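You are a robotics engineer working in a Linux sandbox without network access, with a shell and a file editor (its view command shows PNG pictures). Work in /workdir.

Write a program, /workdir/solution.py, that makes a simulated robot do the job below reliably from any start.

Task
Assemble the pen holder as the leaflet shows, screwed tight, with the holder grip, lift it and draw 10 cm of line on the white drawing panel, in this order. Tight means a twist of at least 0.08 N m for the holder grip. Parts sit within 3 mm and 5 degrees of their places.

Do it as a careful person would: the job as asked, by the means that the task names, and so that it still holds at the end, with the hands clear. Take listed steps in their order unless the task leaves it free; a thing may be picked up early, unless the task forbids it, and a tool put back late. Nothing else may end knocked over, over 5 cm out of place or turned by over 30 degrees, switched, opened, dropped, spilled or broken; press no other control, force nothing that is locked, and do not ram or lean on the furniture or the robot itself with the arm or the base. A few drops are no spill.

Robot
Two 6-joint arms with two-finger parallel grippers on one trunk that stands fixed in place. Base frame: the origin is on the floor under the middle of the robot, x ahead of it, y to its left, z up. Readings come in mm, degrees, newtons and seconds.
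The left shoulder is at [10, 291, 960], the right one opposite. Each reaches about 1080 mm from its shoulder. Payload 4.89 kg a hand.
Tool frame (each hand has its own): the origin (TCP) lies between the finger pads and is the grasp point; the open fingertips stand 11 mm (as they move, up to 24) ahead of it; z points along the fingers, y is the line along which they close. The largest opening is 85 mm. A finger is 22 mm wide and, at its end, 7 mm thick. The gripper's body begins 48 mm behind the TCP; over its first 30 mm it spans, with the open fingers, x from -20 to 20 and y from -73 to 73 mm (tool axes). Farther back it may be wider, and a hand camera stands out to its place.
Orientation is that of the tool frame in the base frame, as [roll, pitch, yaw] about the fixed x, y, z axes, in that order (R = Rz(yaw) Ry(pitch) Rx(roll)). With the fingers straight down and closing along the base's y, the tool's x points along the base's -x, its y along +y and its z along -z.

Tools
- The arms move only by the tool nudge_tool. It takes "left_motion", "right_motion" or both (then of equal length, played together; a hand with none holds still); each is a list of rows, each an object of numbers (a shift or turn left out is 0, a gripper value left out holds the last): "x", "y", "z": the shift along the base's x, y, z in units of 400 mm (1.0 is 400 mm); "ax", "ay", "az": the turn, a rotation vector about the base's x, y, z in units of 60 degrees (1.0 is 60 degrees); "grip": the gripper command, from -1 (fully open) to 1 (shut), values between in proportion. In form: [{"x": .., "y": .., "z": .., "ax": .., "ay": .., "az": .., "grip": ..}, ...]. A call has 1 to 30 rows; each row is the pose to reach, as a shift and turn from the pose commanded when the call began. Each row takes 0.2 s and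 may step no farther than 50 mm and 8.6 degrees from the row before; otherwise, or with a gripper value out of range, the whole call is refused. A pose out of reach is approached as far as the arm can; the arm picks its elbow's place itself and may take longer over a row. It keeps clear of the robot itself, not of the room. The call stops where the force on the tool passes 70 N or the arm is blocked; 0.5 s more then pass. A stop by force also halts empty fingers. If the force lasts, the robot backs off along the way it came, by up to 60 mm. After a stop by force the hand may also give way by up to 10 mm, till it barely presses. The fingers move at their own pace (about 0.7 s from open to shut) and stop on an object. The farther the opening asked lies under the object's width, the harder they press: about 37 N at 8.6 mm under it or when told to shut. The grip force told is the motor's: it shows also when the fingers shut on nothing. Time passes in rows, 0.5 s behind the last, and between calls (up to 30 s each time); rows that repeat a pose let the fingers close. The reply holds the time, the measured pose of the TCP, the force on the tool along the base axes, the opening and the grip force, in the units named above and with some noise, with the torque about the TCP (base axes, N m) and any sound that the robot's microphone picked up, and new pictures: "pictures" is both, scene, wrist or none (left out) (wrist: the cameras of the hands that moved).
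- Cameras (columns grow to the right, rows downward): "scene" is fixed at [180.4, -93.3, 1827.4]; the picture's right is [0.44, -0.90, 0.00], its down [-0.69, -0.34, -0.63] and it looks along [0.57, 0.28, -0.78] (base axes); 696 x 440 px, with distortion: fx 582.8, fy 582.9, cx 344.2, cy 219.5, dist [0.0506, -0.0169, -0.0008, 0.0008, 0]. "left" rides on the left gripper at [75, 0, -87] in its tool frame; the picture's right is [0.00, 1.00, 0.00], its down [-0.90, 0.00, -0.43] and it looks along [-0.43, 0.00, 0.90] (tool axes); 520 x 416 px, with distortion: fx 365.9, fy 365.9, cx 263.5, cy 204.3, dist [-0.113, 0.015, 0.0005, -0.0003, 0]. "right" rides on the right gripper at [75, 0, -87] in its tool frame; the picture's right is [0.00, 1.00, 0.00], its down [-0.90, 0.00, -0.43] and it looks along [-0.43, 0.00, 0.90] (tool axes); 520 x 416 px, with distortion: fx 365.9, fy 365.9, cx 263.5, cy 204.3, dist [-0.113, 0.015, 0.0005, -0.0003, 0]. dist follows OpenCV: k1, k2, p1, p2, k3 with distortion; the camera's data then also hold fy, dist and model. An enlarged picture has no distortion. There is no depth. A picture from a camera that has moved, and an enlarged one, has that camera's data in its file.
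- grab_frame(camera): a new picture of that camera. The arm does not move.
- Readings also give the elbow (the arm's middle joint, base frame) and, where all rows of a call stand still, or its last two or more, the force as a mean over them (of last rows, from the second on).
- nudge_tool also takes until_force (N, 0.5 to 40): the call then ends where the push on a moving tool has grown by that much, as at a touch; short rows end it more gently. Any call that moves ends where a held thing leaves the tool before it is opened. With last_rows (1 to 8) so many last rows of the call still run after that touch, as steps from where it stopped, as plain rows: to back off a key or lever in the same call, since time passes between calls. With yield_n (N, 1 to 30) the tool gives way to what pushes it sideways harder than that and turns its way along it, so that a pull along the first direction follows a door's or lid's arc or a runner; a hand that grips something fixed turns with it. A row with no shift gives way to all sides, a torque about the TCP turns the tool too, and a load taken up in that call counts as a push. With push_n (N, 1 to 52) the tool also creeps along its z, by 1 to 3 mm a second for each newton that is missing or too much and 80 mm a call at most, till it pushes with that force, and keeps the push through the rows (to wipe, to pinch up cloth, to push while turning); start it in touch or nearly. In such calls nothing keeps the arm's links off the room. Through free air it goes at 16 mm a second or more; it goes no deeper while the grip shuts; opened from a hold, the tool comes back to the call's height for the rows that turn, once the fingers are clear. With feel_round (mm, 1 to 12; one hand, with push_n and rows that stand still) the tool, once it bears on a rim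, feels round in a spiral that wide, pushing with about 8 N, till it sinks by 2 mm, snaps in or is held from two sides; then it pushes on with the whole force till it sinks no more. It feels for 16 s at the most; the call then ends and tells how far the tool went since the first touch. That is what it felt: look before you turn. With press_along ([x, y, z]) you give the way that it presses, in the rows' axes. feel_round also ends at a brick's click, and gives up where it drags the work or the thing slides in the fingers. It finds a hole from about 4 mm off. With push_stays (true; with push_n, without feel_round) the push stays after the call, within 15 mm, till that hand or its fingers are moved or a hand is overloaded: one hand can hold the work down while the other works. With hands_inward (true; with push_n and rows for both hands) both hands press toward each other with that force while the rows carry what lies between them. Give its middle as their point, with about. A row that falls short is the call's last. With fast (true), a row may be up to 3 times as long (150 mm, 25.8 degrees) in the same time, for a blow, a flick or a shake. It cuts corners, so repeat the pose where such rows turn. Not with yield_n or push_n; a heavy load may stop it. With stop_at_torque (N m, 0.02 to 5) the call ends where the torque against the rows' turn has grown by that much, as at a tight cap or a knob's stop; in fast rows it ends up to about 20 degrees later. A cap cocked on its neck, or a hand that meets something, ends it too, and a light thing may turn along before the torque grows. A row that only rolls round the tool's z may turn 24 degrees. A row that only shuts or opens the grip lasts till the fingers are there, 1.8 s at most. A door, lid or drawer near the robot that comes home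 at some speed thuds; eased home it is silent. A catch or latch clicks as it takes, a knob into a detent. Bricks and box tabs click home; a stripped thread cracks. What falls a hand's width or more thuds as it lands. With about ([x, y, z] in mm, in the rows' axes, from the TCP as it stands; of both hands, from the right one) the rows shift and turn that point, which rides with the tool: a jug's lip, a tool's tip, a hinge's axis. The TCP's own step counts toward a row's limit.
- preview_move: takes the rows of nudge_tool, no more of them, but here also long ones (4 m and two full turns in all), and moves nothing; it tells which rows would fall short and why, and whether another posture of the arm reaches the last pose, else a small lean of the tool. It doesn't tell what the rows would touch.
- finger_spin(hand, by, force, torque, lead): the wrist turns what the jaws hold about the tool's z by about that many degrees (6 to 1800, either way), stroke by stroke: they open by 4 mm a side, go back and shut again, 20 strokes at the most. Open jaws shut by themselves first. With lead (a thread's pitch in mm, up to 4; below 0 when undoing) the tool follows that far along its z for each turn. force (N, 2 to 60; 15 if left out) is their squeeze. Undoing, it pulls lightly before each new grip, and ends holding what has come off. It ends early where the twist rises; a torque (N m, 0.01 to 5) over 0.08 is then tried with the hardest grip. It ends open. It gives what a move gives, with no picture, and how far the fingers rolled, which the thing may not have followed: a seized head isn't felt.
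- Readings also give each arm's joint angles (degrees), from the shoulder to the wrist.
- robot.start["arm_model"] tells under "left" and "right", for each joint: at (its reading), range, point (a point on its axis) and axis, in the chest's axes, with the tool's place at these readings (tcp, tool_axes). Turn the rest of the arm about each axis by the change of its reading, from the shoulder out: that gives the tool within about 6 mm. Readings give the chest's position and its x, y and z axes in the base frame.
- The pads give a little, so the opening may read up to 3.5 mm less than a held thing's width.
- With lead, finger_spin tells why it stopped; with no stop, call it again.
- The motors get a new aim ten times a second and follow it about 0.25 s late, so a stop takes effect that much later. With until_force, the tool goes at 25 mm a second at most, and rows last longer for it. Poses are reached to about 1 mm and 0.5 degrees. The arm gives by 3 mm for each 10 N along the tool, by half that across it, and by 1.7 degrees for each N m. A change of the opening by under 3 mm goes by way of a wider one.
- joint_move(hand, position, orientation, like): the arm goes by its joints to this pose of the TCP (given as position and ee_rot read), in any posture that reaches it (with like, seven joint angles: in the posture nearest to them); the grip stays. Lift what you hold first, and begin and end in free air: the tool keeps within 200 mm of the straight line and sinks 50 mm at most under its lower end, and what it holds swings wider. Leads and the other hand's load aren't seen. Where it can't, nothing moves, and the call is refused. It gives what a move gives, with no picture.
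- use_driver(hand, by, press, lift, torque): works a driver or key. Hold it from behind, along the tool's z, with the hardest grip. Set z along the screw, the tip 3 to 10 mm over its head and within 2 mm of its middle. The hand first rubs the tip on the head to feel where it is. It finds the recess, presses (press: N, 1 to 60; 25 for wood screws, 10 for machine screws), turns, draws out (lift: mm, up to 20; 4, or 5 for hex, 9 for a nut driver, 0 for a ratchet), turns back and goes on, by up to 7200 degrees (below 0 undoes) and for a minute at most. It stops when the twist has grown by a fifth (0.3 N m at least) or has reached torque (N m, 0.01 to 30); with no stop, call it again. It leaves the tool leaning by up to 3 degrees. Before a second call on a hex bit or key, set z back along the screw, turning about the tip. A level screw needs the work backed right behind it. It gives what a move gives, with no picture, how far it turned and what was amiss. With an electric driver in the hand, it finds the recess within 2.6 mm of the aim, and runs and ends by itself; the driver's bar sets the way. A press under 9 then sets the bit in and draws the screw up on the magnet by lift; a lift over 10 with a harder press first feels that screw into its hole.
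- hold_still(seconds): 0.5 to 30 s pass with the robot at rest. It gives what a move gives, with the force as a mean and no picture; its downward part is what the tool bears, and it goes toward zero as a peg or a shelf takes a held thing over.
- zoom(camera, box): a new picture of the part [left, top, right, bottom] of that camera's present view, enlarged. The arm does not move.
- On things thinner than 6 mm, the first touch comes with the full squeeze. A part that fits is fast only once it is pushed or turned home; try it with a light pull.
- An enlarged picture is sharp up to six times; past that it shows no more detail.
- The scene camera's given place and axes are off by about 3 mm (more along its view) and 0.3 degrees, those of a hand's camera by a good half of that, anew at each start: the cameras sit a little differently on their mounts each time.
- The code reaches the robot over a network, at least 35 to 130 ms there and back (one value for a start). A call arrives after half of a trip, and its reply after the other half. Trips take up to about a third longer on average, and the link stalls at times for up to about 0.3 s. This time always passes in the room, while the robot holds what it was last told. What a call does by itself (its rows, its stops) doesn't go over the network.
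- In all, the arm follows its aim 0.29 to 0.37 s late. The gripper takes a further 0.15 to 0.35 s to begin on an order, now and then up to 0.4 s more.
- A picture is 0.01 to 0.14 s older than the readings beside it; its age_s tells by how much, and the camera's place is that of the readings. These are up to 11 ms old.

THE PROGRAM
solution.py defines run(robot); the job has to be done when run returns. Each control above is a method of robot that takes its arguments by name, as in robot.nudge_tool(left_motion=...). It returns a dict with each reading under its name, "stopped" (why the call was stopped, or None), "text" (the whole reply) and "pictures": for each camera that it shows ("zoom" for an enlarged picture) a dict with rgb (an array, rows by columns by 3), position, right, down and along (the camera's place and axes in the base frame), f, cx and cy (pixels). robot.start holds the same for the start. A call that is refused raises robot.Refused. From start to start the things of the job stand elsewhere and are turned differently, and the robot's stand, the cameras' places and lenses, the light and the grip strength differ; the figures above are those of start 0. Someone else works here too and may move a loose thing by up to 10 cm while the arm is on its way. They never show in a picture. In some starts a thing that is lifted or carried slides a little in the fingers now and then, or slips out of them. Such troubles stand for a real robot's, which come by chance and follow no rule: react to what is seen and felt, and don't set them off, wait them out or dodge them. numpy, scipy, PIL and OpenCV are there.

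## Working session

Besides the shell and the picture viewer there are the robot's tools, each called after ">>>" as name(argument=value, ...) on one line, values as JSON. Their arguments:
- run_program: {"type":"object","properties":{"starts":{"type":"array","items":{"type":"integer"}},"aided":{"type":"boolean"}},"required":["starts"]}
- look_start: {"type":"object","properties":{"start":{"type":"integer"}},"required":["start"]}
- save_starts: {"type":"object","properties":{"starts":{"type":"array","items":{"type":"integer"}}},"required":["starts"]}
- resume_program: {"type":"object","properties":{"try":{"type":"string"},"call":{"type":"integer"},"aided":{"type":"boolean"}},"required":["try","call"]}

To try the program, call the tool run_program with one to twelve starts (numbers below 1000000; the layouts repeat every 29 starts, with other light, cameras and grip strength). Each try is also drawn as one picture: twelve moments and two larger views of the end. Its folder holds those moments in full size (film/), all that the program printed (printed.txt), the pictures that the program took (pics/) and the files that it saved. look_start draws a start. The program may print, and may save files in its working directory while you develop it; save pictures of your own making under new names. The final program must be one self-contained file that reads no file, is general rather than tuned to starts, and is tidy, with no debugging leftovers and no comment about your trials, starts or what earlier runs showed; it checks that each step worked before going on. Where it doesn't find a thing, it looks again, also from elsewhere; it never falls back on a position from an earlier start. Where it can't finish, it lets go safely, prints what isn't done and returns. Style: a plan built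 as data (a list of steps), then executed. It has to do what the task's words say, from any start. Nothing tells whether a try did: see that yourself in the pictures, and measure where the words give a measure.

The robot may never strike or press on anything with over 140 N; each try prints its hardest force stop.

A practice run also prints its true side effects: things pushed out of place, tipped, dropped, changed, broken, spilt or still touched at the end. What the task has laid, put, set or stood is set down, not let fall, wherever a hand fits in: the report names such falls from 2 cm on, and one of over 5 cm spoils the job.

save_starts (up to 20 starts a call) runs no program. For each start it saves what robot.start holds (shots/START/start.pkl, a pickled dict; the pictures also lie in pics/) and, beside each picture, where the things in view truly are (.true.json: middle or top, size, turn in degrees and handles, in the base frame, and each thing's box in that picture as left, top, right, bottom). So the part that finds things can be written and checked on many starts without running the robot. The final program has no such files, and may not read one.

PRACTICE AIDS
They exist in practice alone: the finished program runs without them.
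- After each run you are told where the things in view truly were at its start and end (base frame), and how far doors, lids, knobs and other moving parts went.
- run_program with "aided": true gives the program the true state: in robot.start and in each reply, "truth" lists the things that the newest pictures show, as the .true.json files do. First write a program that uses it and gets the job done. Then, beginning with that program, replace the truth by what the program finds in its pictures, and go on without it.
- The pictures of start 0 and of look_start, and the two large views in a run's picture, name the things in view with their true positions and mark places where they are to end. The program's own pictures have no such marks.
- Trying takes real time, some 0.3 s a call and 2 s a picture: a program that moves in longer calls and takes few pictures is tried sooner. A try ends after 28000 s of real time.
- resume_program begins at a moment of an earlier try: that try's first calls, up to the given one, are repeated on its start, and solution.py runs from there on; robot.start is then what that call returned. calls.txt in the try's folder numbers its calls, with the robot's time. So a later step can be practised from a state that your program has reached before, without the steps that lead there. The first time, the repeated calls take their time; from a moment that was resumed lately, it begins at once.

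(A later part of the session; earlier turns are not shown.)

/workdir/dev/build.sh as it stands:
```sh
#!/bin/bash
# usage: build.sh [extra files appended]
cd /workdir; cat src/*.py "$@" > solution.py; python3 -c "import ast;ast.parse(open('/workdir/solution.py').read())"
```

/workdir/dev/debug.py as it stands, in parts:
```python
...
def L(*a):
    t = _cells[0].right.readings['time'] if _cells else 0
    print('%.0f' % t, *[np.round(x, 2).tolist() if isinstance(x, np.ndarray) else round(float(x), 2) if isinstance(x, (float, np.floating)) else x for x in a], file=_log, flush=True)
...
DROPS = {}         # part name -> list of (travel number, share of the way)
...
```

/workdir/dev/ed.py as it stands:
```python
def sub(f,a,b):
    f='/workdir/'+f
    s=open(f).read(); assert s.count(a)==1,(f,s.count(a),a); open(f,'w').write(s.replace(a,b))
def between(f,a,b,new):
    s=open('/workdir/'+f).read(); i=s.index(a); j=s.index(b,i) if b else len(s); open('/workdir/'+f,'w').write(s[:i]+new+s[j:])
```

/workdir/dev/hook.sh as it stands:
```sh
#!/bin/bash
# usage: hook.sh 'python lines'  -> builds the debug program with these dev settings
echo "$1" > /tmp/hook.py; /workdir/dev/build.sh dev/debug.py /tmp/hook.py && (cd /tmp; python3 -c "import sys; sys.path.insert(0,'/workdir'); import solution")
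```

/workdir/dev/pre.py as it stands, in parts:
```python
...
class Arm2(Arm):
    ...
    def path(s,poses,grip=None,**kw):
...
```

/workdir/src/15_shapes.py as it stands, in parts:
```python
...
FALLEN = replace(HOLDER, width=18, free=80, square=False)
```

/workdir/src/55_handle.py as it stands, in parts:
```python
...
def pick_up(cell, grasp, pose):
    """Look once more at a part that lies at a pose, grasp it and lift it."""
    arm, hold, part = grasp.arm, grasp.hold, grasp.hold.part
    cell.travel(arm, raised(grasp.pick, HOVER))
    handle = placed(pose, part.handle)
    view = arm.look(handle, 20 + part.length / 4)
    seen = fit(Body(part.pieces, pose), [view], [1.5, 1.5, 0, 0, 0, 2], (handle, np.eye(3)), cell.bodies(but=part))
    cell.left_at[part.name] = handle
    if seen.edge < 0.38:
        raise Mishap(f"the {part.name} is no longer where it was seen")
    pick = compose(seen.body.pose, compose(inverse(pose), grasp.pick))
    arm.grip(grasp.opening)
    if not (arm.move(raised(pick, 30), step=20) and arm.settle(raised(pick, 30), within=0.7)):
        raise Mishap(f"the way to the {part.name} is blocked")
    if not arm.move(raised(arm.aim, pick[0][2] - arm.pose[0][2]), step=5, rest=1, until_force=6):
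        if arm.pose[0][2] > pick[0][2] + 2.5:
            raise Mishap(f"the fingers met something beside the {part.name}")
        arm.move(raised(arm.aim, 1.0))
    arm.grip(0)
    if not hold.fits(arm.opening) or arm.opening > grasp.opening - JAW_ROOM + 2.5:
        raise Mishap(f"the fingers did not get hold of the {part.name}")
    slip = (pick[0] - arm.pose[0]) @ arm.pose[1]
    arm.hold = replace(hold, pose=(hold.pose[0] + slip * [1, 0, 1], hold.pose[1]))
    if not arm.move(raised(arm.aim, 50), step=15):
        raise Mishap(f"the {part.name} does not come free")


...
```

```bash
cd /workdir
python3 dev/sum.py 026 | grep -v "follow.*stopped in row"; for s in 69 65 73 77 79 82 83 84 86; do echo "== $s"; grep "tighten\|hold holder\|strokes\|grasp holder\|park both" runs/026_start$s/log.txt | cut -c1-170; done
```

```text
026_start65 t 503 calibrate 0.65 sight_mou 0.70 pick_up 0.64 sight_pan 0.89 
026_start69 t 561 calibrate 0.66 sight_mou 0.76 pick_up 0.63 sight_pan 0.85 
     153 set down
026_start73 t 449 calibrate 0.67 sight_mou 0.77 pick_up 0.62 sight_pan 0.87 
026_start77 t 502 calibrate 0.65 sight_mou 0.78 pick_up 0.66 sight_pan 0.83 
     153 hold weight err 2.5
026_start79 t 511 calibrate 0.60 sight_mou 0.80 pick_up 0.63 sight_pan 0.66 
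     213 hold weight err 4.5 | 410 tighten from 62.0 to 48.5 True rest -0.04 T [0.01, -0.01, 0.27]
026_start82 t 504 calibrate 0.65 sight_mou 0.72 pick_up 0.67 sight_pan 0.84 
026_start83 t 512 calibrate 0.67 sight_mou 0.72 pick_up 0.64 sight_pan 0.87 
     210 hold weight err 3.8
026_start84 t 483 calibrate 0.63 sight_mou 0.70 pick_up 0.66 sight_pan 0.90 
026_start86 t 460 calibrate 0.65 sight_mou 0.78 pick_up 0.61 sight_pan 0.86 
== 69
322 strokes 0 -171.82 108.18
465 tighten from 57.68 to 42.68 True rest 0.01 T [0.03, -0.05, 0.29]
492 grasp holder left cost 1.52 at [689.27, 30.55, 1039.94] z [0.0, 0.01, -1.0] tilt 0.0 False heading -10.23 margin 59.07 open 34.0
506 hold holder foot [687.95, 187.06, 905.64] centre [689.28, 187.88, 980.62] tilt 1.19 true ([687.0, 188.0, 984.0], 1)
524 hold holder foot [690.05, 28.13, 974.73] centre [688.69, 29.35, 1049.7] tilt 1.4 true ([688.0, 30.0, 1049.0], 1)
561 park both
== 65
276 strokes 0 -168.33 111.67
403 tighten from 58.67 to 45.17 True rest -0.01 T [0.01, 0.0, 0.22]
430 grasp holder left cost 1.61 at [689.3, 80.92, 1040.43] z [-0.0, -0.0, -1.0] tilt 0.0 False heading -6.17 margin 58.8 open 34.0
444 hold holder foot [690.11, 236.07, 905.99] centre [691.41, 236.22, 980.98] tilt 1.0 true ([690.0, 236.0, 984.0], 0)
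462 hold holder foot [691.4, 79.27, 976.43] centre [689.88, 80.31, 1051.41] tilt 1.41 true ([690.0, 81.0, 1051.0], 1)
503 park both
== 73
223 strokes 0 -174.98 105.02
352 tighten from 52.02 to 38.52 True rest -0.01 T [-0.04, 0.02, 0.33]
379 grasp holder left cost 6.65 at [685.49, -15.04, 1042.25] z [0.17, -0.19, -0.97] tilt 15.0 False heading -14.17 margin 61.04 open 34.0
396 hold holder foot [688.01, 134.76, 909.3] centre [689.03, 135.51, 984.29] tilt 0.97 true ([688.0, 136.0, 985.0], 1)
414 hold holder foot [688.64, -20.23, 974.95] centre [688.7, -19.95, 1049.95] tilt 0.22 true ([688.0, -20.0, 1049.0], 0)
449 park both
== 77
218 strokes 20 -91.1 33.9
397 tighten from -43.6 to -55.6 True rest 0.01 T [-0.01, -0.01, 0.32]
424 grasp holder left cost 10.52 at [784.42, -12.33, 1043.2] z [0.26, -0.34, -0.91] tilt 25.0 False heading -11.23 margin 64.18 open 34.0
440 hold holder foot [789.08, 135.64, 907.2] centre [790.62, 135.37, 982.19] tilt 1.19 true ([788.0, 136.0, 984.0], 0)
458 hold holder foot [789.63, -18.44, 975.31] centre [788.52, -17.35, 1050.3] tilt 1.19 true ([789.0, -17.0, 1049.0], 1)
502 park both
== 79
285 strokes 0 -159.5 120.5
410 tighten from 62.0 to 48.5 True rest -0.04 T [0.01, -0.01, 0.27]
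438 grasp holder left cost 1.99 at [739.0, 180.53, 1039.84] z [-0.0, 0.0, -1.0] tilt 0.0 False heading 2.93 margin 59.45 open 34.0
454 hold holder foot [741.49, 337.79, 906.77] centre [742.8, 337.73, 981.75] tilt 1.0 true ([741.0, 338.0, 984.0], 0)
471 hold holder foot [740.05, 178.89, 974.84] centre [738.89, 180.29, 1049.82] tilt 1.39 true ([739.0, 181.0, 1049.0], 1)
511 park both
== 82
223 strokes 12 -85.44 49.56
401 tighten from -33.44 to -48.44 True rest -0.03 T [-0.03, 0.02, 0.26]
428 grasp holder left cost 10.8 at [833.59, 136.74, 1043.19] z [0.29, -0.3, -0.91] tilt 25.0 False heading 0.35 margin 64.28 open 34.0
447 hold holder foot [840.97, 286.24, 908.76] centre [842.41, 287.25, 983.74] tilt 1.34 true ([840.0, 287.0, 985.0], 1)
464 hold holder foot [839.69, 131.5, 974.77] centre [838.58, 132.11, 1049.76] tilt 0.97 true ([839.0, 132.0, 1049.0], 1)
504 park both
== 83
275 strokes 0 -165.01 114.99
412 tighten from 55.49 to 40.49 True rest 0.0 T [-0.03, 0.02, 0.34]
441 grasp holder left cost 7.21 at [785.39, 84.82, 1042.43] z [0.17, -0.19, -0.97] tilt 15.0 False heading -4.02 margin 61.91 open 34.0
458 hold holder foot [790.39, 239.09, 907.45] centre [791.49, 238.55, 982.44] tilt 0.93 true ([789.0, 239.0, 985.0], 0)
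476 hold holder foot [790.84, 80.92, 975.13] centre [789.24, 81.9, 1050.11] tilt 1.43 true ([789.0, 82.0, 1049.0], 1)
512 park both
== 84
240 strokes 0 -161.69 118.31
380 tighten from 57.81 to 42.81 True rest 0.03 T [-0.02, 0.0, 0.29]
410 grasp holder left cost 7.3 at [785.41, 134.61, 1042.45] z [0.18, -0.18, -0.97] tilt 15.0 False heading -0.29 margin 61.46 open 34.0
428 hold holder foot [791.92, 288.04, 906.06] centre [793.13, 287.8, 981.05] tilt 0.94 true ([790.0, 288.0, 984.0], 0)
446 hold holder foot [789.61, 130.16, 975.17] centre [789.01, 131.83, 1050.14] tilt 1.36 true ([788.0, 132.0, 1050.0], 1)
483 park both
== 86
238 strokes 0 -174.94 105.06
364 tighten from 51.56 to 38.06 True rest 0.02 T [-0.01, 0.0, 0.24]
390 grasp holder left cost 6.65 at [685.64, -14.89, 1042.22] z [0.18, -0.19, -0.97] tilt 15.0 False heading -14.1 margin 60.62 open 34.0
406 hold holder foot [689.64, 138.69, 908.13] centre [691.07, 137.94, 983.11] tilt 1.23 true ([689.0, 138.0, 985.0], 0)
424 hold holder foot [687.93, -20.42, 975.25] centre [687.5, -19.38, 1050.24] tilt 0.86 true ([687.0, -19.0, 1049.0], 1)
460 park both
```

```bash
cd /workdir; cat > dev/stress.py <<'EOF'
import random
_run2 = run
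def run(robot):
    rnd = random.Random(str(robot.start['left_position']) + str(robot.start['right_position']) + str(robot.start['left_wrist_force']))
    try: n = int(open('/tmp/stress_n').read())
    except Exception: n = 0
    open('/tmp/stress_n', 'w').write(str(n + 1))
    if SMALL: DROPS[SMALL[n % len(SMALL)]] = [(1, round(rnd.random(), 2))]
    if BIG: DROPS['holder'] = [(rnd.choice([1, 2]), round(rnd.random(), 2))]
    L('DROPS', DROPS); print(DROPS)
    _run2(robot)
EOF
rm -f /tmp/stress_n; dev/hook.sh "SMALL=['refill','spacer','weight','grip']; BIG=True
$(cat dev/stress.py)"
```

```text
(no output)
```

>>> run_program(starts=[40,41,42,43], aided=true)

```text
start 40: the program ran to its end; ended at 764 s after 345 calls; force stops 0; side effects: none; picture: runs/027_start40/film.png
truly, at the start (base frame, mm): felt refill middle [654.0, -121.0, 955.0], turned -90.0 degrees; spacer middle [626.0, -107.0, 908.0], turned 142.0 degrees; brass weight middle [624.0, -195.0, 914.0], turned -103.0 degrees; holder grip middle [591.0, -185.0, 914.0], turned -90.0 degrees; white drawing panel middle [748.0, 268.0, 884.0], turned -90.0 degrees; ruler middle [622.0, -378.0, 882.0], turned -88.0 degrees; pen cap middle [680.0, -273.0, 893.0], turned -70.0 degrees; holder barrel middle [690.0, 30.0, 975.0], turned -90.0 degrees; pen holder parts board middle [623.0, -153.0, 912.0], turned -90.0 degrees
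truly, at the end (base frame, mm): brass weight middle [690.0, 30.0, 1029.0], turned -24.0 degrees; holder grip middle [690.0, 30.0, 1039.0], turned -45.0 degrees; white drawing panel middle [748.0, 268.0, 884.0], turned -90.0 degrees
truly, parts that move: wavy front clamp lever turns from 0 (shut) to 90 (open) degrees: -0 at the start, -0 to -0 on the way, -0 at the end; wavy rear clamp lever turns from 0 (shut) to 90 (open) degrees: -0 at the start, -0 to -0 on the way, -0 at the end; wand switch slides from 0 (shut) to 8 (open) mm: 0 at the start, 0 to 0 on the way, 0 at the end; spiral front clamp lever turns from 0 (shut) to 90 (open) degrees: -0 at the start, -0 to -0 on the way, -0 at the end; pen drawer slides from 0 (shut) to 400 (open) mm: 0 at the start, 0 to 0 on the way, 0 at the end; spiral rear clamp lever turns from 0 (shut) to 90 (open) degrees: -0 at the start, -0 to -0 on the way, -0 at the end
{'weight': [(1, 0.92)], 'holder': [(2, 0.63)]}
Mishap: forced drop.
Mishap: forced drop.
Mishap: the holder is no longer where it was seen.
The line measures 123 mm.
All done.

start 41: the program ran to its end; ended at 801 s after 393 calls; force stops 0; side effects: none; picture: runs/027_start41/film.png
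truly, at the start (base frame, mm): felt refill middle [831.0, -148.0, 955.0], turned -82.0 degrees; spacer middle [840.0, -211.0, 910.0], turned -82.0 degrees; brass weight middle [816.0, -124.0, 914.0], turned 165.0 degrees; holder grip middle [756.0, -185.0, 916.0], turned -47.0 degrees; white drawing panel middle [898.0, 217.0, 884.0], turned -90.0 degrees; ruler middle [772.0, -428.0, 882.0], turned -88.0 degrees; reset button middle [459.0, -360.0, 785.0], slid to -0.0 (shut 0.0, open 4.0); pen cap middle [830.0, -323.0, 893.0], turned -70.0 degrees
truly, at the end (base frame, mm): felt refill middle [840.0, -20.0, 951.0], turned 56.0 degrees; brass weight middle [840.0, -21.0, 1029.0], turned -75.0 degrees; holder grip middle [840.0, -20.0, 1039.0], turned 37.0 degrees; white drawing panel middle [898.0, 217.0, 884.0], turned -90.0 degrees
truly, parts that move: reset button slides from 0 (shut) to 4 (open) mm: -0 at the start, -0 to -0 on the way, -0 at the end; wavy front clamp lever turns from 0 (shut) to 90 (open) degrees: -0 at the start, -0 to -0 on the way, -0 at the end; wavy rear clamp lever turns from 0 (shut) to 90 (open) degrees: -0 at the start, -0 to -0 on the way, -0 at the end; spiral front clamp lever turns from 0 (shut) to 90 (open) degrees: -0 at the start, -0 to -0 on the way, -0 at the end; wand switch slides from 0 (shut) to 8 (open) mm: 0 at the start, 0 to 0 on the way, 0 at the end; light knob turns from 0 (shut) to 90 (open) degrees: 90 at the start, 90 to 90 on the way, 90 at the end; main switch turns from 0 (shut) to 90 (open) degrees: 90 at the start, 90 to 90 on the way, 90 at the end; spiral rear clamp lever turns from 0 (shut) to 90 (open) degrees: -0 at the start, -0 to -0 on the way, -0 at the end
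{'refill': [(1, 0.44)], 'holder': [(1, 0.21)]}
Mishap: forced drop.
Mishap: forced drop.
The line measures 124 mm.
All done.

start 42: the program ran to its end; ended at 751 s after 332 calls; force stops 0; side effects: none; picture: runs/027_start42/film.png
truly, at the start (base frame, mm): felt refill middle [846.0, -19.0, 955.0], turned -114.0 degrees; spacer middle [820.0, -78.0, 910.0], turned -114.0 degrees; brass weight middle [796.0, 24.0, 914.0], turned -135.0 degrees; holder grip middle [761.0, -51.0, 914.0], turned -114.0 degrees; white drawing panel middle [798.0, 368.0, 884.0], turned -90.0 degrees
truly, at the end (base frame, mm): felt refill middle [740.0, 130.0, 951.0], turned -34.0 degrees; spacer middle [740.0, 130.0, 1009.0], turned 14.0 degrees; brass weight middle [740.0, 131.0, 1029.0], turned -30.0 degrees; holder grip middle [740.0, 130.0, 1039.0], turned 49.0 degrees; white drawing panel middle [798.0, 368.0, 884.0], turned -90.0 degrees
truly, parts that move: wavy front clamp lever turns from 0 (shut) to 90 (open) degrees: -0 at the start, -0 to -0 on the way, -0 at the end; main switch turns from 0 (shut) to 90 (open) degrees: 90 at the start, 90 to 90 on the way, 90 at the end; wand switch slides from 0 (shut) to 8 (open) mm: 0 at the start, 0 to 0 on the way, 0 at the end; light knob turns from 0 (shut) to 90 (open) degrees: 90 at the start, 90 to 90 on the way, 90 at the end; wavy rear clamp lever turns from 0 (shut) to 90 (open) degrees: -0 at the start, -0 to -0 on the way, -0 at the end; spiral front clamp lever turns from 0 (shut) to 90 (open) degrees: -0 at the start, -0 to -0 on the way, -0 at the end; spiral rear clamp lever turns from 0 (shut) to 90 (open) degrees: -0 at the start, -0 to -0 on the way, -0 at the end; pen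 drawer slides from 0 (shut) to 400 (open) mm: 0 at the start, 0 to 0 on the way, 0 at the end
{'grip': [(1, 0.11)], 'holder': [(2, 0.28)]}
Mishap: forced drop.
Mishap: forced drop.
Mishap: the holder is no longer where it was seen.
The line measures 126 mm.
All done.

start 43: the program ran to its end; ended at 741 s after 373 calls; force stops 0; side effects: none; picture: runs/027_start43/film.png
truly, at the start (base frame, mm): felt refill middle [833.0, -125.0, 955.0], turned -118.0 degrees; spacer middle [804.0, -182.0, 910.0], turned -118.0 degrees; brass weight middle [807.0, -90.0, 914.0], turned -151.0 degrees; holder grip middle [747.0, -152.0, 914.0], turned -118.0 degrees; white drawing panel middle [848.0, 268.0, 884.0], turned -90.0 degrees
truly, at the end (base frame, mm): felt refill middle [790.0, 30.0, 951.0], turned -101.0 degrees; spacer middle [790.0, 30.0, 1009.0], turned -104.0 degrees; brass weight middle [790.0, 29.0, 1029.0], turned -115.0 degrees; holder grip middle [790.0, 30.0, 1039.0], turned -139.0 degrees; white drawing panel middle [848.0, 268.0, 884.0], turned -90.0 degrees
truly, parts that move: wavy front clamp lever turns from 0 (shut) to 90 (open) degrees: -0 at the start, -0 to -0 on the way, -0 at the end; wavy rear clamp lever turns from 0 (shut) to 90 (open) degrees: -0 at the start, -0 to -0 on the way, -0 at the end; main switch turns from 0 (shut) to 90 (open) degrees: 90 at the start, 90 to 90 on the way, 90 at the end; wand switch slides from 0 (shut) to 8 (open) mm: 0 at the start, 0 to 0 on the way, 0 at the end; light knob turns from 0 (shut) to 90 (open) degrees: 90 at the start, 90 to 90 on the way, 90 at the end; spiral front clamp lever turns from 0 (shut) to 90 (open) degrees: -0 at the start, -0 to -0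 on the way, -0 at the end
{'spacer': [(1, 0.69)], 'holder': [(1, 0.33)]}
Mishap: forced drop.
Mishap: forced drop.
The line measures 123 mm.
All done.
```

```bash
cd /workdir; python3 dev/sum.py 027 | grep -v "follow.*stopped in row"; for s in 40 42; do echo "== $s"; awk '/FORCED DROP holder/{f=1} f' runs/027_start$s/log.txt | grep -v "settled\|board" | cut -c1-230 | head -48; done
```

```text
027_start40 t 764 calibrate 0.64 sight_mou 0.59 pick_up 0.36 sight_pan 0.88 
     160 set down
     !264 RAISE forced drop
     !602 RAISE forced drop
     646 located holder err 3.1
     !651 RAISE the holder is no longer where it was seen
027_start41 t 801 calibrate 0.67 sight_mou 0.78 pick_up 0.55 sight_pan 0.82 
     !72 RAISE forced drop
     !543 RAISE forced drop
     635 set down
027_start42 t 751 calibrate 0.66 sight_mou 0.70 pick_up 0.35 sight_pan 0.85 
     !261 RAISE forced drop | 483 tighten from 59.41 to 45.91 True rest 0.0 T [-0.08, -0.01, 0.21]
     !547 RAISE forced drop
     590 located holder err 2.2
     !595 RAISE the holder is no longer where it was seen
027_start43 t 741 calibrate 0.63 sight_mou 0.75 pick_up 0.43 sight_pan 0.82 
     !128 RAISE forced drop
     !542 RAISE forced drop
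     588 located holder err 3.4
== 40
599 FORCED DROP holder [690.16, 134.36, 1047.56]
602   grip 0 0.1
602 RAISE forced drop
614 park both
623   fit sight_on_barrel e 0.11 c 0.0 moved [-0.07, 0.07, -0.01] tilt 2.65
623 seated holder None true ([617.0, 174.0, 897.0], 93)
634 park both
640 find_part holder [([616.0, 175.0, 894.0], 90, 0.5, 0.87), ([616.0, 175.0, 894.0], 90, 0.5, 0.87), ([616.0, 175.0, 894.0], 90, 0.5, 0.87)]
640   fit confirm e 0.51 c 0.89 moved [-0.01, -0.37, -0.24] tilt 90.0
646   fit oblique e 0.49 c 0.89 moved [-0.59, -1.04, -0.22] tilt 90.0
646   fit oblique e 0.5 c 0.86 moved [0.52, 0.22, -0.1] tilt 90.0
646 located holder [616.02, 175.19, 894.33] axis [-0.8, 0.6, 0.0] true ([617.0, 174.0, 897.0], 93)
646 grasp holder left cost 20.61 at [592.5, 192.84, 908.74] z [0.57, -0.42, -0.71] tilt 45.0 True heading -41.77 margin 63.96 open 27.0
651   fit pick_up e 0.36 c 0.88 moved [-0.19, 0.6, 0.0] tilt 90.0
651 RAISE the holder is no longer where it was seen
655 park both
664   fit sight_on_barrel e 0.11 c 0.0 moved [-0.06, -0.0, 0.02] tilt 2.7
664 seated holder None true ([617.0, 174.0, 897.0], 93)
675 park both
680 find_part holder [([616.0, 175.0, 895.0], 90, 0.53, 0.89), ([616.0, 175.0, 895.0], 90, 0.53, 0.89), ([597.0, 189.0, 894.0], 90, 0.23, 0.47)]
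680   fit confirm e 0.56 c 0.91 moved [0.17, 0.12, -0.0] tilt 90.0
686   fit oblique e 0.61 c 0.91 moved [0.09, 0.02, -0.07] tilt 93.3
686   fit oblique e 0.65 c 0.87 moved [0.04, -0.05, -0.0] tilt 93.3
686 located holder [616.38, 174.56, 896.08] axis [-0.8, 0.6, -0.06] true ([617.0, 174.0, 897.0], 93)
686 grasp holder left cost 20.59 at [592.32, 192.8, 908.78] z [0.59, -0.45, -0.67] tilt 45.0 True heading -41.77 margin 50.2 open 27.0
692   fit pick_up e 0.67 c 0.87 moved [0.57, -0.05, 0.0] tilt 93.3
700   follow left True None short by [-0.01, 0.58, -0.16] F [-0.1, -0.6, 0.0] T [0.0, -0.02, 0.0] w 27.1 {'until_force': 6}
701   grip 0 17.2
713   hold fits [0.6, 0.6, 0.6, 0.6]
713 hold holder foot [690.11, 30.93, 974.16] centre [689.5, 30.86, 1049.16] tilt 0.47 true ([689.0, 31.0, 1048.0], 0)
726   follow left False stopped in row 16 (left hand): the force on the tool changed by as much as was asked; the commanded pose now lies on the row's line, as far along as the tool got short by [0.0, -0.6, -6.83] F [-0.4, 0.4, 1.
743   fit sight_on_barrel e 0.81 c 0.96 moved [0.43, -0.38, -0.07] tilt 0.6
743 seated holder (np.float64(-0.0), np.float64(0.6), np.float64(45.1)) true ([690.0, 30.0, 975.0], 0)
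748 SNAP call 339 step 7
753   fit sight_on_barrel e 0.83 c 0.96 moved [0.49, -0.51, -0.07] tilt 0.25
753 seated holder (np.float64(-0.3), np.float64(0.3), np.float64(45.3)) true ([690.0, 30.0, 975.0], 0)
753 SNAP call 343 step 8
764 park both
== 42
544 FORCED DROP holder [738.94, 373.51, 1047.26]
547   grip 0 0.0
547 RAISE forced drop
559 park both
567   fit sight_on_barrel e 0.13 c 0.0 moved [0.9, 0.75, 0.46] tilt 3.67
567 seated holder None true ([668.0, 370.0, 899.0], 91)
578 park both
584 find_part holder [([666.0, 371.0, 897.0], 90, 0.47, 0.87), ([667.0, 371.0, 897.0], 90, 0.47, 0.87)]
584   fit confirm e 0.65 c 0.87 moved [-0.02, -0.1, -0.03] tilt 90.0
590   fit oblique e 0.64 c 0.87 moved [-0.09, -0.11, -0.11] tilt 90.0
590   fit oblique e 0.52 c 0.88 moved [0.22, -0.04, -0.15] tilt 90.0
590 located holder [666.57, 370.49, 897.44] axis [-0.99, 0.12, 0.0] true ([668.0, 370.0, 899.0], 91)
590 grasp holder left cost 19.64 at [637.51, 375.16, 911.8] z [0.7, -0.14, -0.7] tilt 45.0 True heading -33.09 margin 61.36 open 27.0
595   fit pick_up e 0.35 c 0.87 moved [0.33, -0.42, 0.0] tilt 90.0
595 RAISE the holder is no longer where it was seen
599 park both
608   fit sight_on_barrel e 0.13 c 0.0 moved [0.07, 0.24, 0.02] tilt 2.46
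608 seated holder None true ([668.0, 370.0, 899.0], 91)
618 park both
624 find_part holder [([667.0, 370.0, 898.0], 90, 0.56, 0.88), ([667.0, 370.0, 898.0], 90, 0.55, 0.88)]
624   fit confirm e 0.59 c 0.89 moved [0.0, 0.11, -0.05] tilt 90.0
630   fit oblique e 0.59 c 0.89 moved [0.07, 0.12, 0.02] tilt 90.0
630   fit oblique e 0.49 c 0.87 moved [-0.06, 0.03, -0.18] tilt 90.0
630 located holder [666.68, 370.55, 898.44] axis [-0.99, 0.12, 0.0] true ([668.0, 370.0, 899.0], 91)
630 grasp holder left cost 19.46 at [637.9, 377.69, 912.36] z [0.68, -0.26, -0.68] tilt 45.0 True heading -33.09 margin 61.2 open 27.0
636   fit pick_up e 0.38 c 0.88 moved [-0.31, -0.11, 0.0] tilt 90.0
642   follow left True None short by [0.95, -1.49, 1.53] F [0.7, 0.3, 0.1] T [0.02, 0.01, -0.02] w 26.8 {'until_force': 6}
644   grip 0 17.4
655   hold fits [0.65, 0.65, 0.65, 0.65]
655 hold holder foot [736.42, 132.28, 972.31] centre [737.81, 131.4, 1047.3] tilt 1.26 true ([737.0, 131.0, 1047.0], 2)
663   follow left False stopped in row 12 (left hand): the force on the tool changed by as much as was asked; the commanded pose now lies on the row's line, as far along as the tool got short by [0.23, 0.26, -23.84] F [0.4, -0.5, 
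668   follow left False stopped in row 3 (left hand): it sank and bears again, or is held from two sides; the commanded pose is now the measured one short by [-1.1, -1.7, 13.9] F [0.0, -0.9, 0.8] T [-0.01, -0.03, 0.01] w 17.4 {'pu
684   fit sight_on_barrel e 0.74 c 0.96 moved [0.88, -0.82, -0.13] tilt 0.08
684 seated holder (np.float64(8.8), np.float64(0.1), np.float64(1.1)) true ([740.0, 131.0, 983.0], 0)
690 SNAP call 302 step 7
695   fit sight_on_barrel e 0.74 c 0.96 moved [0.78, -0.75, -0.1] tilt 0.32
695 seated holder (np.float64(8.4), np.float64(0.3), np.float64(1.3)) true ([740.0, 131.0, 983.0], 0)
702 grasp holder left cost 2.53 at [738.63, 130.71, 1048.11] z [0.0, 0.0, -1.0] tilt 0.0 False heading -13.09 margin 58.95 open 34.0
706   fit pick_up e 0.63 c 0.77 moved [0.35, -0.12, 0.0] tilt 0.32
712   follow left True None short by [-0.32, -1.71, -0.18] F [0.0, 0.2, -0.3] T [-0.03, -0.04, -0.04] w 34.6 {'until_force': 6}
714   grip 0 24.9
718   hold fits [0.58, 0.58]
718 hold holder foot [739.37, 129.39, 971.7] centre [739.85, 130.09, 1046.7] tilt 0.65 true ([740.0, 130.0, 1046.0], 1)
727   follow left True None short by [0.1, -0.19, -1.12] F [1.4, -0.8, 3.7] T [0.01, -0.03, 0.02] w 24.9 {'until_force': 7}
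740   fit sight_on_barrel e 0.8 c 0.97 moved [0.49, -0.43, -0.08] tilt 0.5
740 seated holder (np.float64(0.6), np.float64(0.5), np.float64(48.8)) true ([740.0, 130.0, 975.0], 0)
740 SNAP call 330 step 8
751 park both
```

```bash
cd /workdir; cat > /tmp/e.py <<'EOF'
import sys; sys.path.insert(0,'/workdir/dev')
from ed import *
sub('src/55_handle.py','if seen.edge < 0.38:','if seen.edge < (0.27 if part is FALLEN else 0.38):')
EOF
python3 /tmp/e.py; for s in 41; do echo "== $s"; awk '/FORCED DROP/{f=1} f' runs/027_start$s/log.txt | grep "FORCED\|located\|grasp\|hold \|seated\|set down\|False" | cut -c1-200; done; for s in 40 42 43; do echo "== $s"; awk '/FORCED DROP/{f=1} f' runs/027_start$s/log.txt | grep "FORCED\|located\|grasp\|seated" | cut -c1-200 | head -5; done
dev/hook.sh "SMALL=['refill','spacer','weight','grip']; BIG=True
$(cat dev/stress.py)"
```

```text
== 41
68 FORCED DROP refill [829.21, -150.59, 1118.8]
95 seated refill None true ([831.0, -148.0, 955.0], 0)
116 located refill [830.85, -148.36, 954.98] axis [0.0, 0.0, 1.0] true ([831.0, -148.0, 955.0], 0)
116 grasp refill right cost 0.76 at [819.86, -154.64, 1011.35] z [0.5, 0.28, -0.82] tilt 35.0 True heading 37.13 margin 52.88 open 21.0
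132   hold fits [0.67, 0.51]
132 hold refill foot [815.26, -39.2, 1052.17] centre [815.25, -39.54, 1102.17] tilt 0.38 true ([816.0, -40.0, 1101.0], 0)
151 seated refill (np.float64(0.0), np.float64(0.0), np.float64(0.0)) true ([840.0, -20.0, 951.0], 0)
171 located spacer [839.95, -212.11, 909.94] axis [0.0, 0.0, 1.0] true ([840.0, -212.0, 910.0], 0)
171 grasp spacer right cost 3.28 at [827.97, -216.2, 931.81] z [0.54, 0.19, -0.82] tilt 35.0 True heading 37.11 margin 26.87 open 21.0
189   hold fits [0.75, 0.74, 0.64, 0.74, 0.76, 0.74]
189 hold spacer foot [814.28, -38.61, 1049.3] centre [814.0, -38.81, 1057.3] tilt 2.44 true ([814.0, -39.0, 1058.0], 1)
200 seated spacer (np.float64(0.0), np.float64(0.0), np.float64(0.0)) true ([840.0, -20.0, 1009.0], 0)
211 located weight [815.98, -124.62, 913.88] axis [0.0, 0.0, 1.0] true ([816.0, -124.0, 914.0], 0)
211 grasp weight right cost 18.79 at [807.95, -114.83, 936.25] z [0.36, -0.44, -0.82] tilt 35.0 True heading 37.1 margin 27.36 open 21.0
243   hold fits [0.71, 0.72, 0.74, 0.68, 0.71, 0.71]
243 hold weight foot [812.39, -42.06, 1048.15] centre [812.53, -41.94, 1060.15] tilt 0.89 true ([813.0, -42.0, 1061.0], 0)
254 seated weight (np.float64(0.0), np.float64(1.9), np.float64(1.5)) true ([840.0, -20.0, 1029.0], 0)
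265 located grip [756.12, -185.45, 915.81] axis [-0.09, -0.08, 0.99] true ([756.0, -185.0, 916.0], 7)
265 grasp grip right cost 1.82 at [745.46, -195.25, 933.02] z [0.49, 0.45, -0.74] tilt 35.0 True heading 37.11 margin 81.36 open 34.0
281   hold fits [0.75, 0.75, 0.75, 0.75, 0.75, 0.66]
281 hold grip foot [812.92, -41.06, 1049.95] centre [813.1, -41.0, 1062.45] tilt 0.84 true ([813.0, -41.0, 1062.0], 0)
286   follow right False stopped in row 5 (right hand): the force on the tool changed by as much as was asked; the commanded pose now lies on the row's line, as far along as the tool got short by [0.9
302 seated grip (np.float64(-0.1), np.float64(0.1), np.float64(37.1)) true ([840.0, -20.0, 1043.0], 0)
484   follow left False stopped in row 12 (left hand): the torque grew by the amount asked; the commanded pose is now the measured one short by [-0.51, 0.3, -0.65] F [0.2, -0.1, 0.8] T [-0.01, 0.04, -
512 seated holder (np.float64(-0.2), np.float64(0.6), np.float64(35.6)) true ([840.0, -20.0, 975.0], 0)
524 grasp holder left cost 14.02 at [832.9, -10.23, 1042.49] z [0.34, -0.46, -0.82] tilt 35.0 False heading -9.95 margin 67.4 open 34.0
540 FORCED DROP holder [839.85, 6.54, 1047.92]
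565 seated holder None true ([875.0, 66.0, 900.0], 92)
592 located holder [876.24, 65.37, 899.17] axis [0.84, -0.55, -0.03] true ([875.0, 66.0, 900.0], 92)
592 grasp holder left cost 1000.0
592 grasp holder left cost 1000.0
601 grasp holder left cost 65.91 at [887.52, 58.0, 917.16] z [0.42, -0.27, -0.87] tilt 121.59 True heading None margin 45.01 open 27.0
601 grasp holder right cost 1000.0
635 set down {'refill': [840.0, -21.0, 1036.0], 'spacer': [840.0, -21.0, 1036.0], 'weight': [840.0, -21.0, 1036.0], 'grip': [840.0, -21.0, 1036.0], 'holder': [624.0, -61.0, 897.0]}
647 located holder [613.16, -57.4, 893.14] axis [0.24, 0.97, 0.0] true ([613.0, -58.0, 894.0], 91)
647 grasp holder left cost 27.58 at [620.24, -28.85, 910.25] z [-0.17, -0.69, -0.71] tilt 45.0 False heading -19.48 margin 30.0 open 27.0
685   hold fits [0.54, 0.53, 0.54, 0.51]
685 hold holder foot [837.42, -20.35, 972.23] centre [838.46, -20.75, 1047.23] tilt 0.85 true ([839.0, -21.0, 1046.0], 1)
698   follow left False stopped in row 16 (left hand): the force on the tool changed by as much as was asked; the commanded pose now lies on the row's line, as far along as the tool got short by [0.12
711 seated holder (np.float64(8.0), np.float64(0.4), np.float64(-20.6)) true ([840.0, -21.0, 983.0], 0)
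723 grasp holder left cost 11.71 at [828.68, -16.71, 1050.59] z [0.54, -0.2, -0.82] tilt 35.0 False heading -9.95 margin 36.61 open 34.0
740   hold fits [0.6, 0.47]
740 hold holder foot [837.82, 137.01, 910.37] centre [838.72, 137.2, 985.37] tilt 0.7 true ([837.0, 137.0, 986.0], 0)
746   follow left False stopped in row 18 (left hand): the force on the tool changed by as much as was asked; the commanded pose now lies on the row's line, as far along as the tool got short by [0.2,
757   hold fits [0.57, 0.57]
757 hold holder foot [839.41, -20.5, 975.8] centre [839.05, -19.67, 1050.79] tilt 0.68 true ([839.0, -20.0, 1050.0], 1)
790 seated holder (np.float64(-0.1), np.float64(0.5), np.float64(36.7)) true ([840.0, -20.0, 975.0], 0)
== 40
260 FORCED DROP weight [664.98, -2.74, 1082.46]
286 seated weight None true ([645.0, -63.0, 886.0], 90)
298 located weight [644.97, -62.58, 885.2] axis [0.53, 0.85, 0.0] true ([645.0, -63.0, 886.0], 90)
298 grasp weight right cost 53.04 at [652.87, -50.09, 906.74] z [-0.14, -0.22, -0.97] tilt 75.0 False heading 45.56 margin 125.09 open 21.0
347 seated weight (np.float64(0.6), np.float64(2.1), np.float64(-2.6)) true ([690.0, 30.0, 1029.0], 0)
== 42
258 FORCED DROP grip [760.83, -50.83, 1001.37]
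281 seated grip None true ([762.0, -52.0, 914.0], 0)
309 located grip [762.12, -51.49, 914.47] axis [0.0, 0.0, 1.0] true ([762.0, -52.0, 914.0], 0)
309 grasp grip right cost 20.02 at [750.99, -46.21, 933.28] z [0.52, -0.25, -0.82] tilt 35.0 False heading 49.01 margin 84.4 open 34.0
349 seated grip (np.float64(0.3), np.float64(0.2), np.float64(49.1)) true ([740.0, 130.0, 1043.0], 0)
== 43
125 FORCED DROP spacer [780.96, -66.68, 1078.59]
151 seated spacer None true ([814.0, -124.0, 910.0], 0)
175 located spacer [814.27, -123.27, 909.59] axis [0.0, 0.0, 1.0] true ([814.0, -124.0, 910.0], 0)
175 grasp spacer right cost 33.92 at [802.78, -128.17, 929.95] z [0.24, 0.1, -0.97] tilt 15.0 True heading 41.66 margin 19.44 open 21.0
212 seated spacer (np.float64(0.0), np.float64(0.0), np.float64(0.0)) true ([790.0, 30.0, 1009.0], 0)
```

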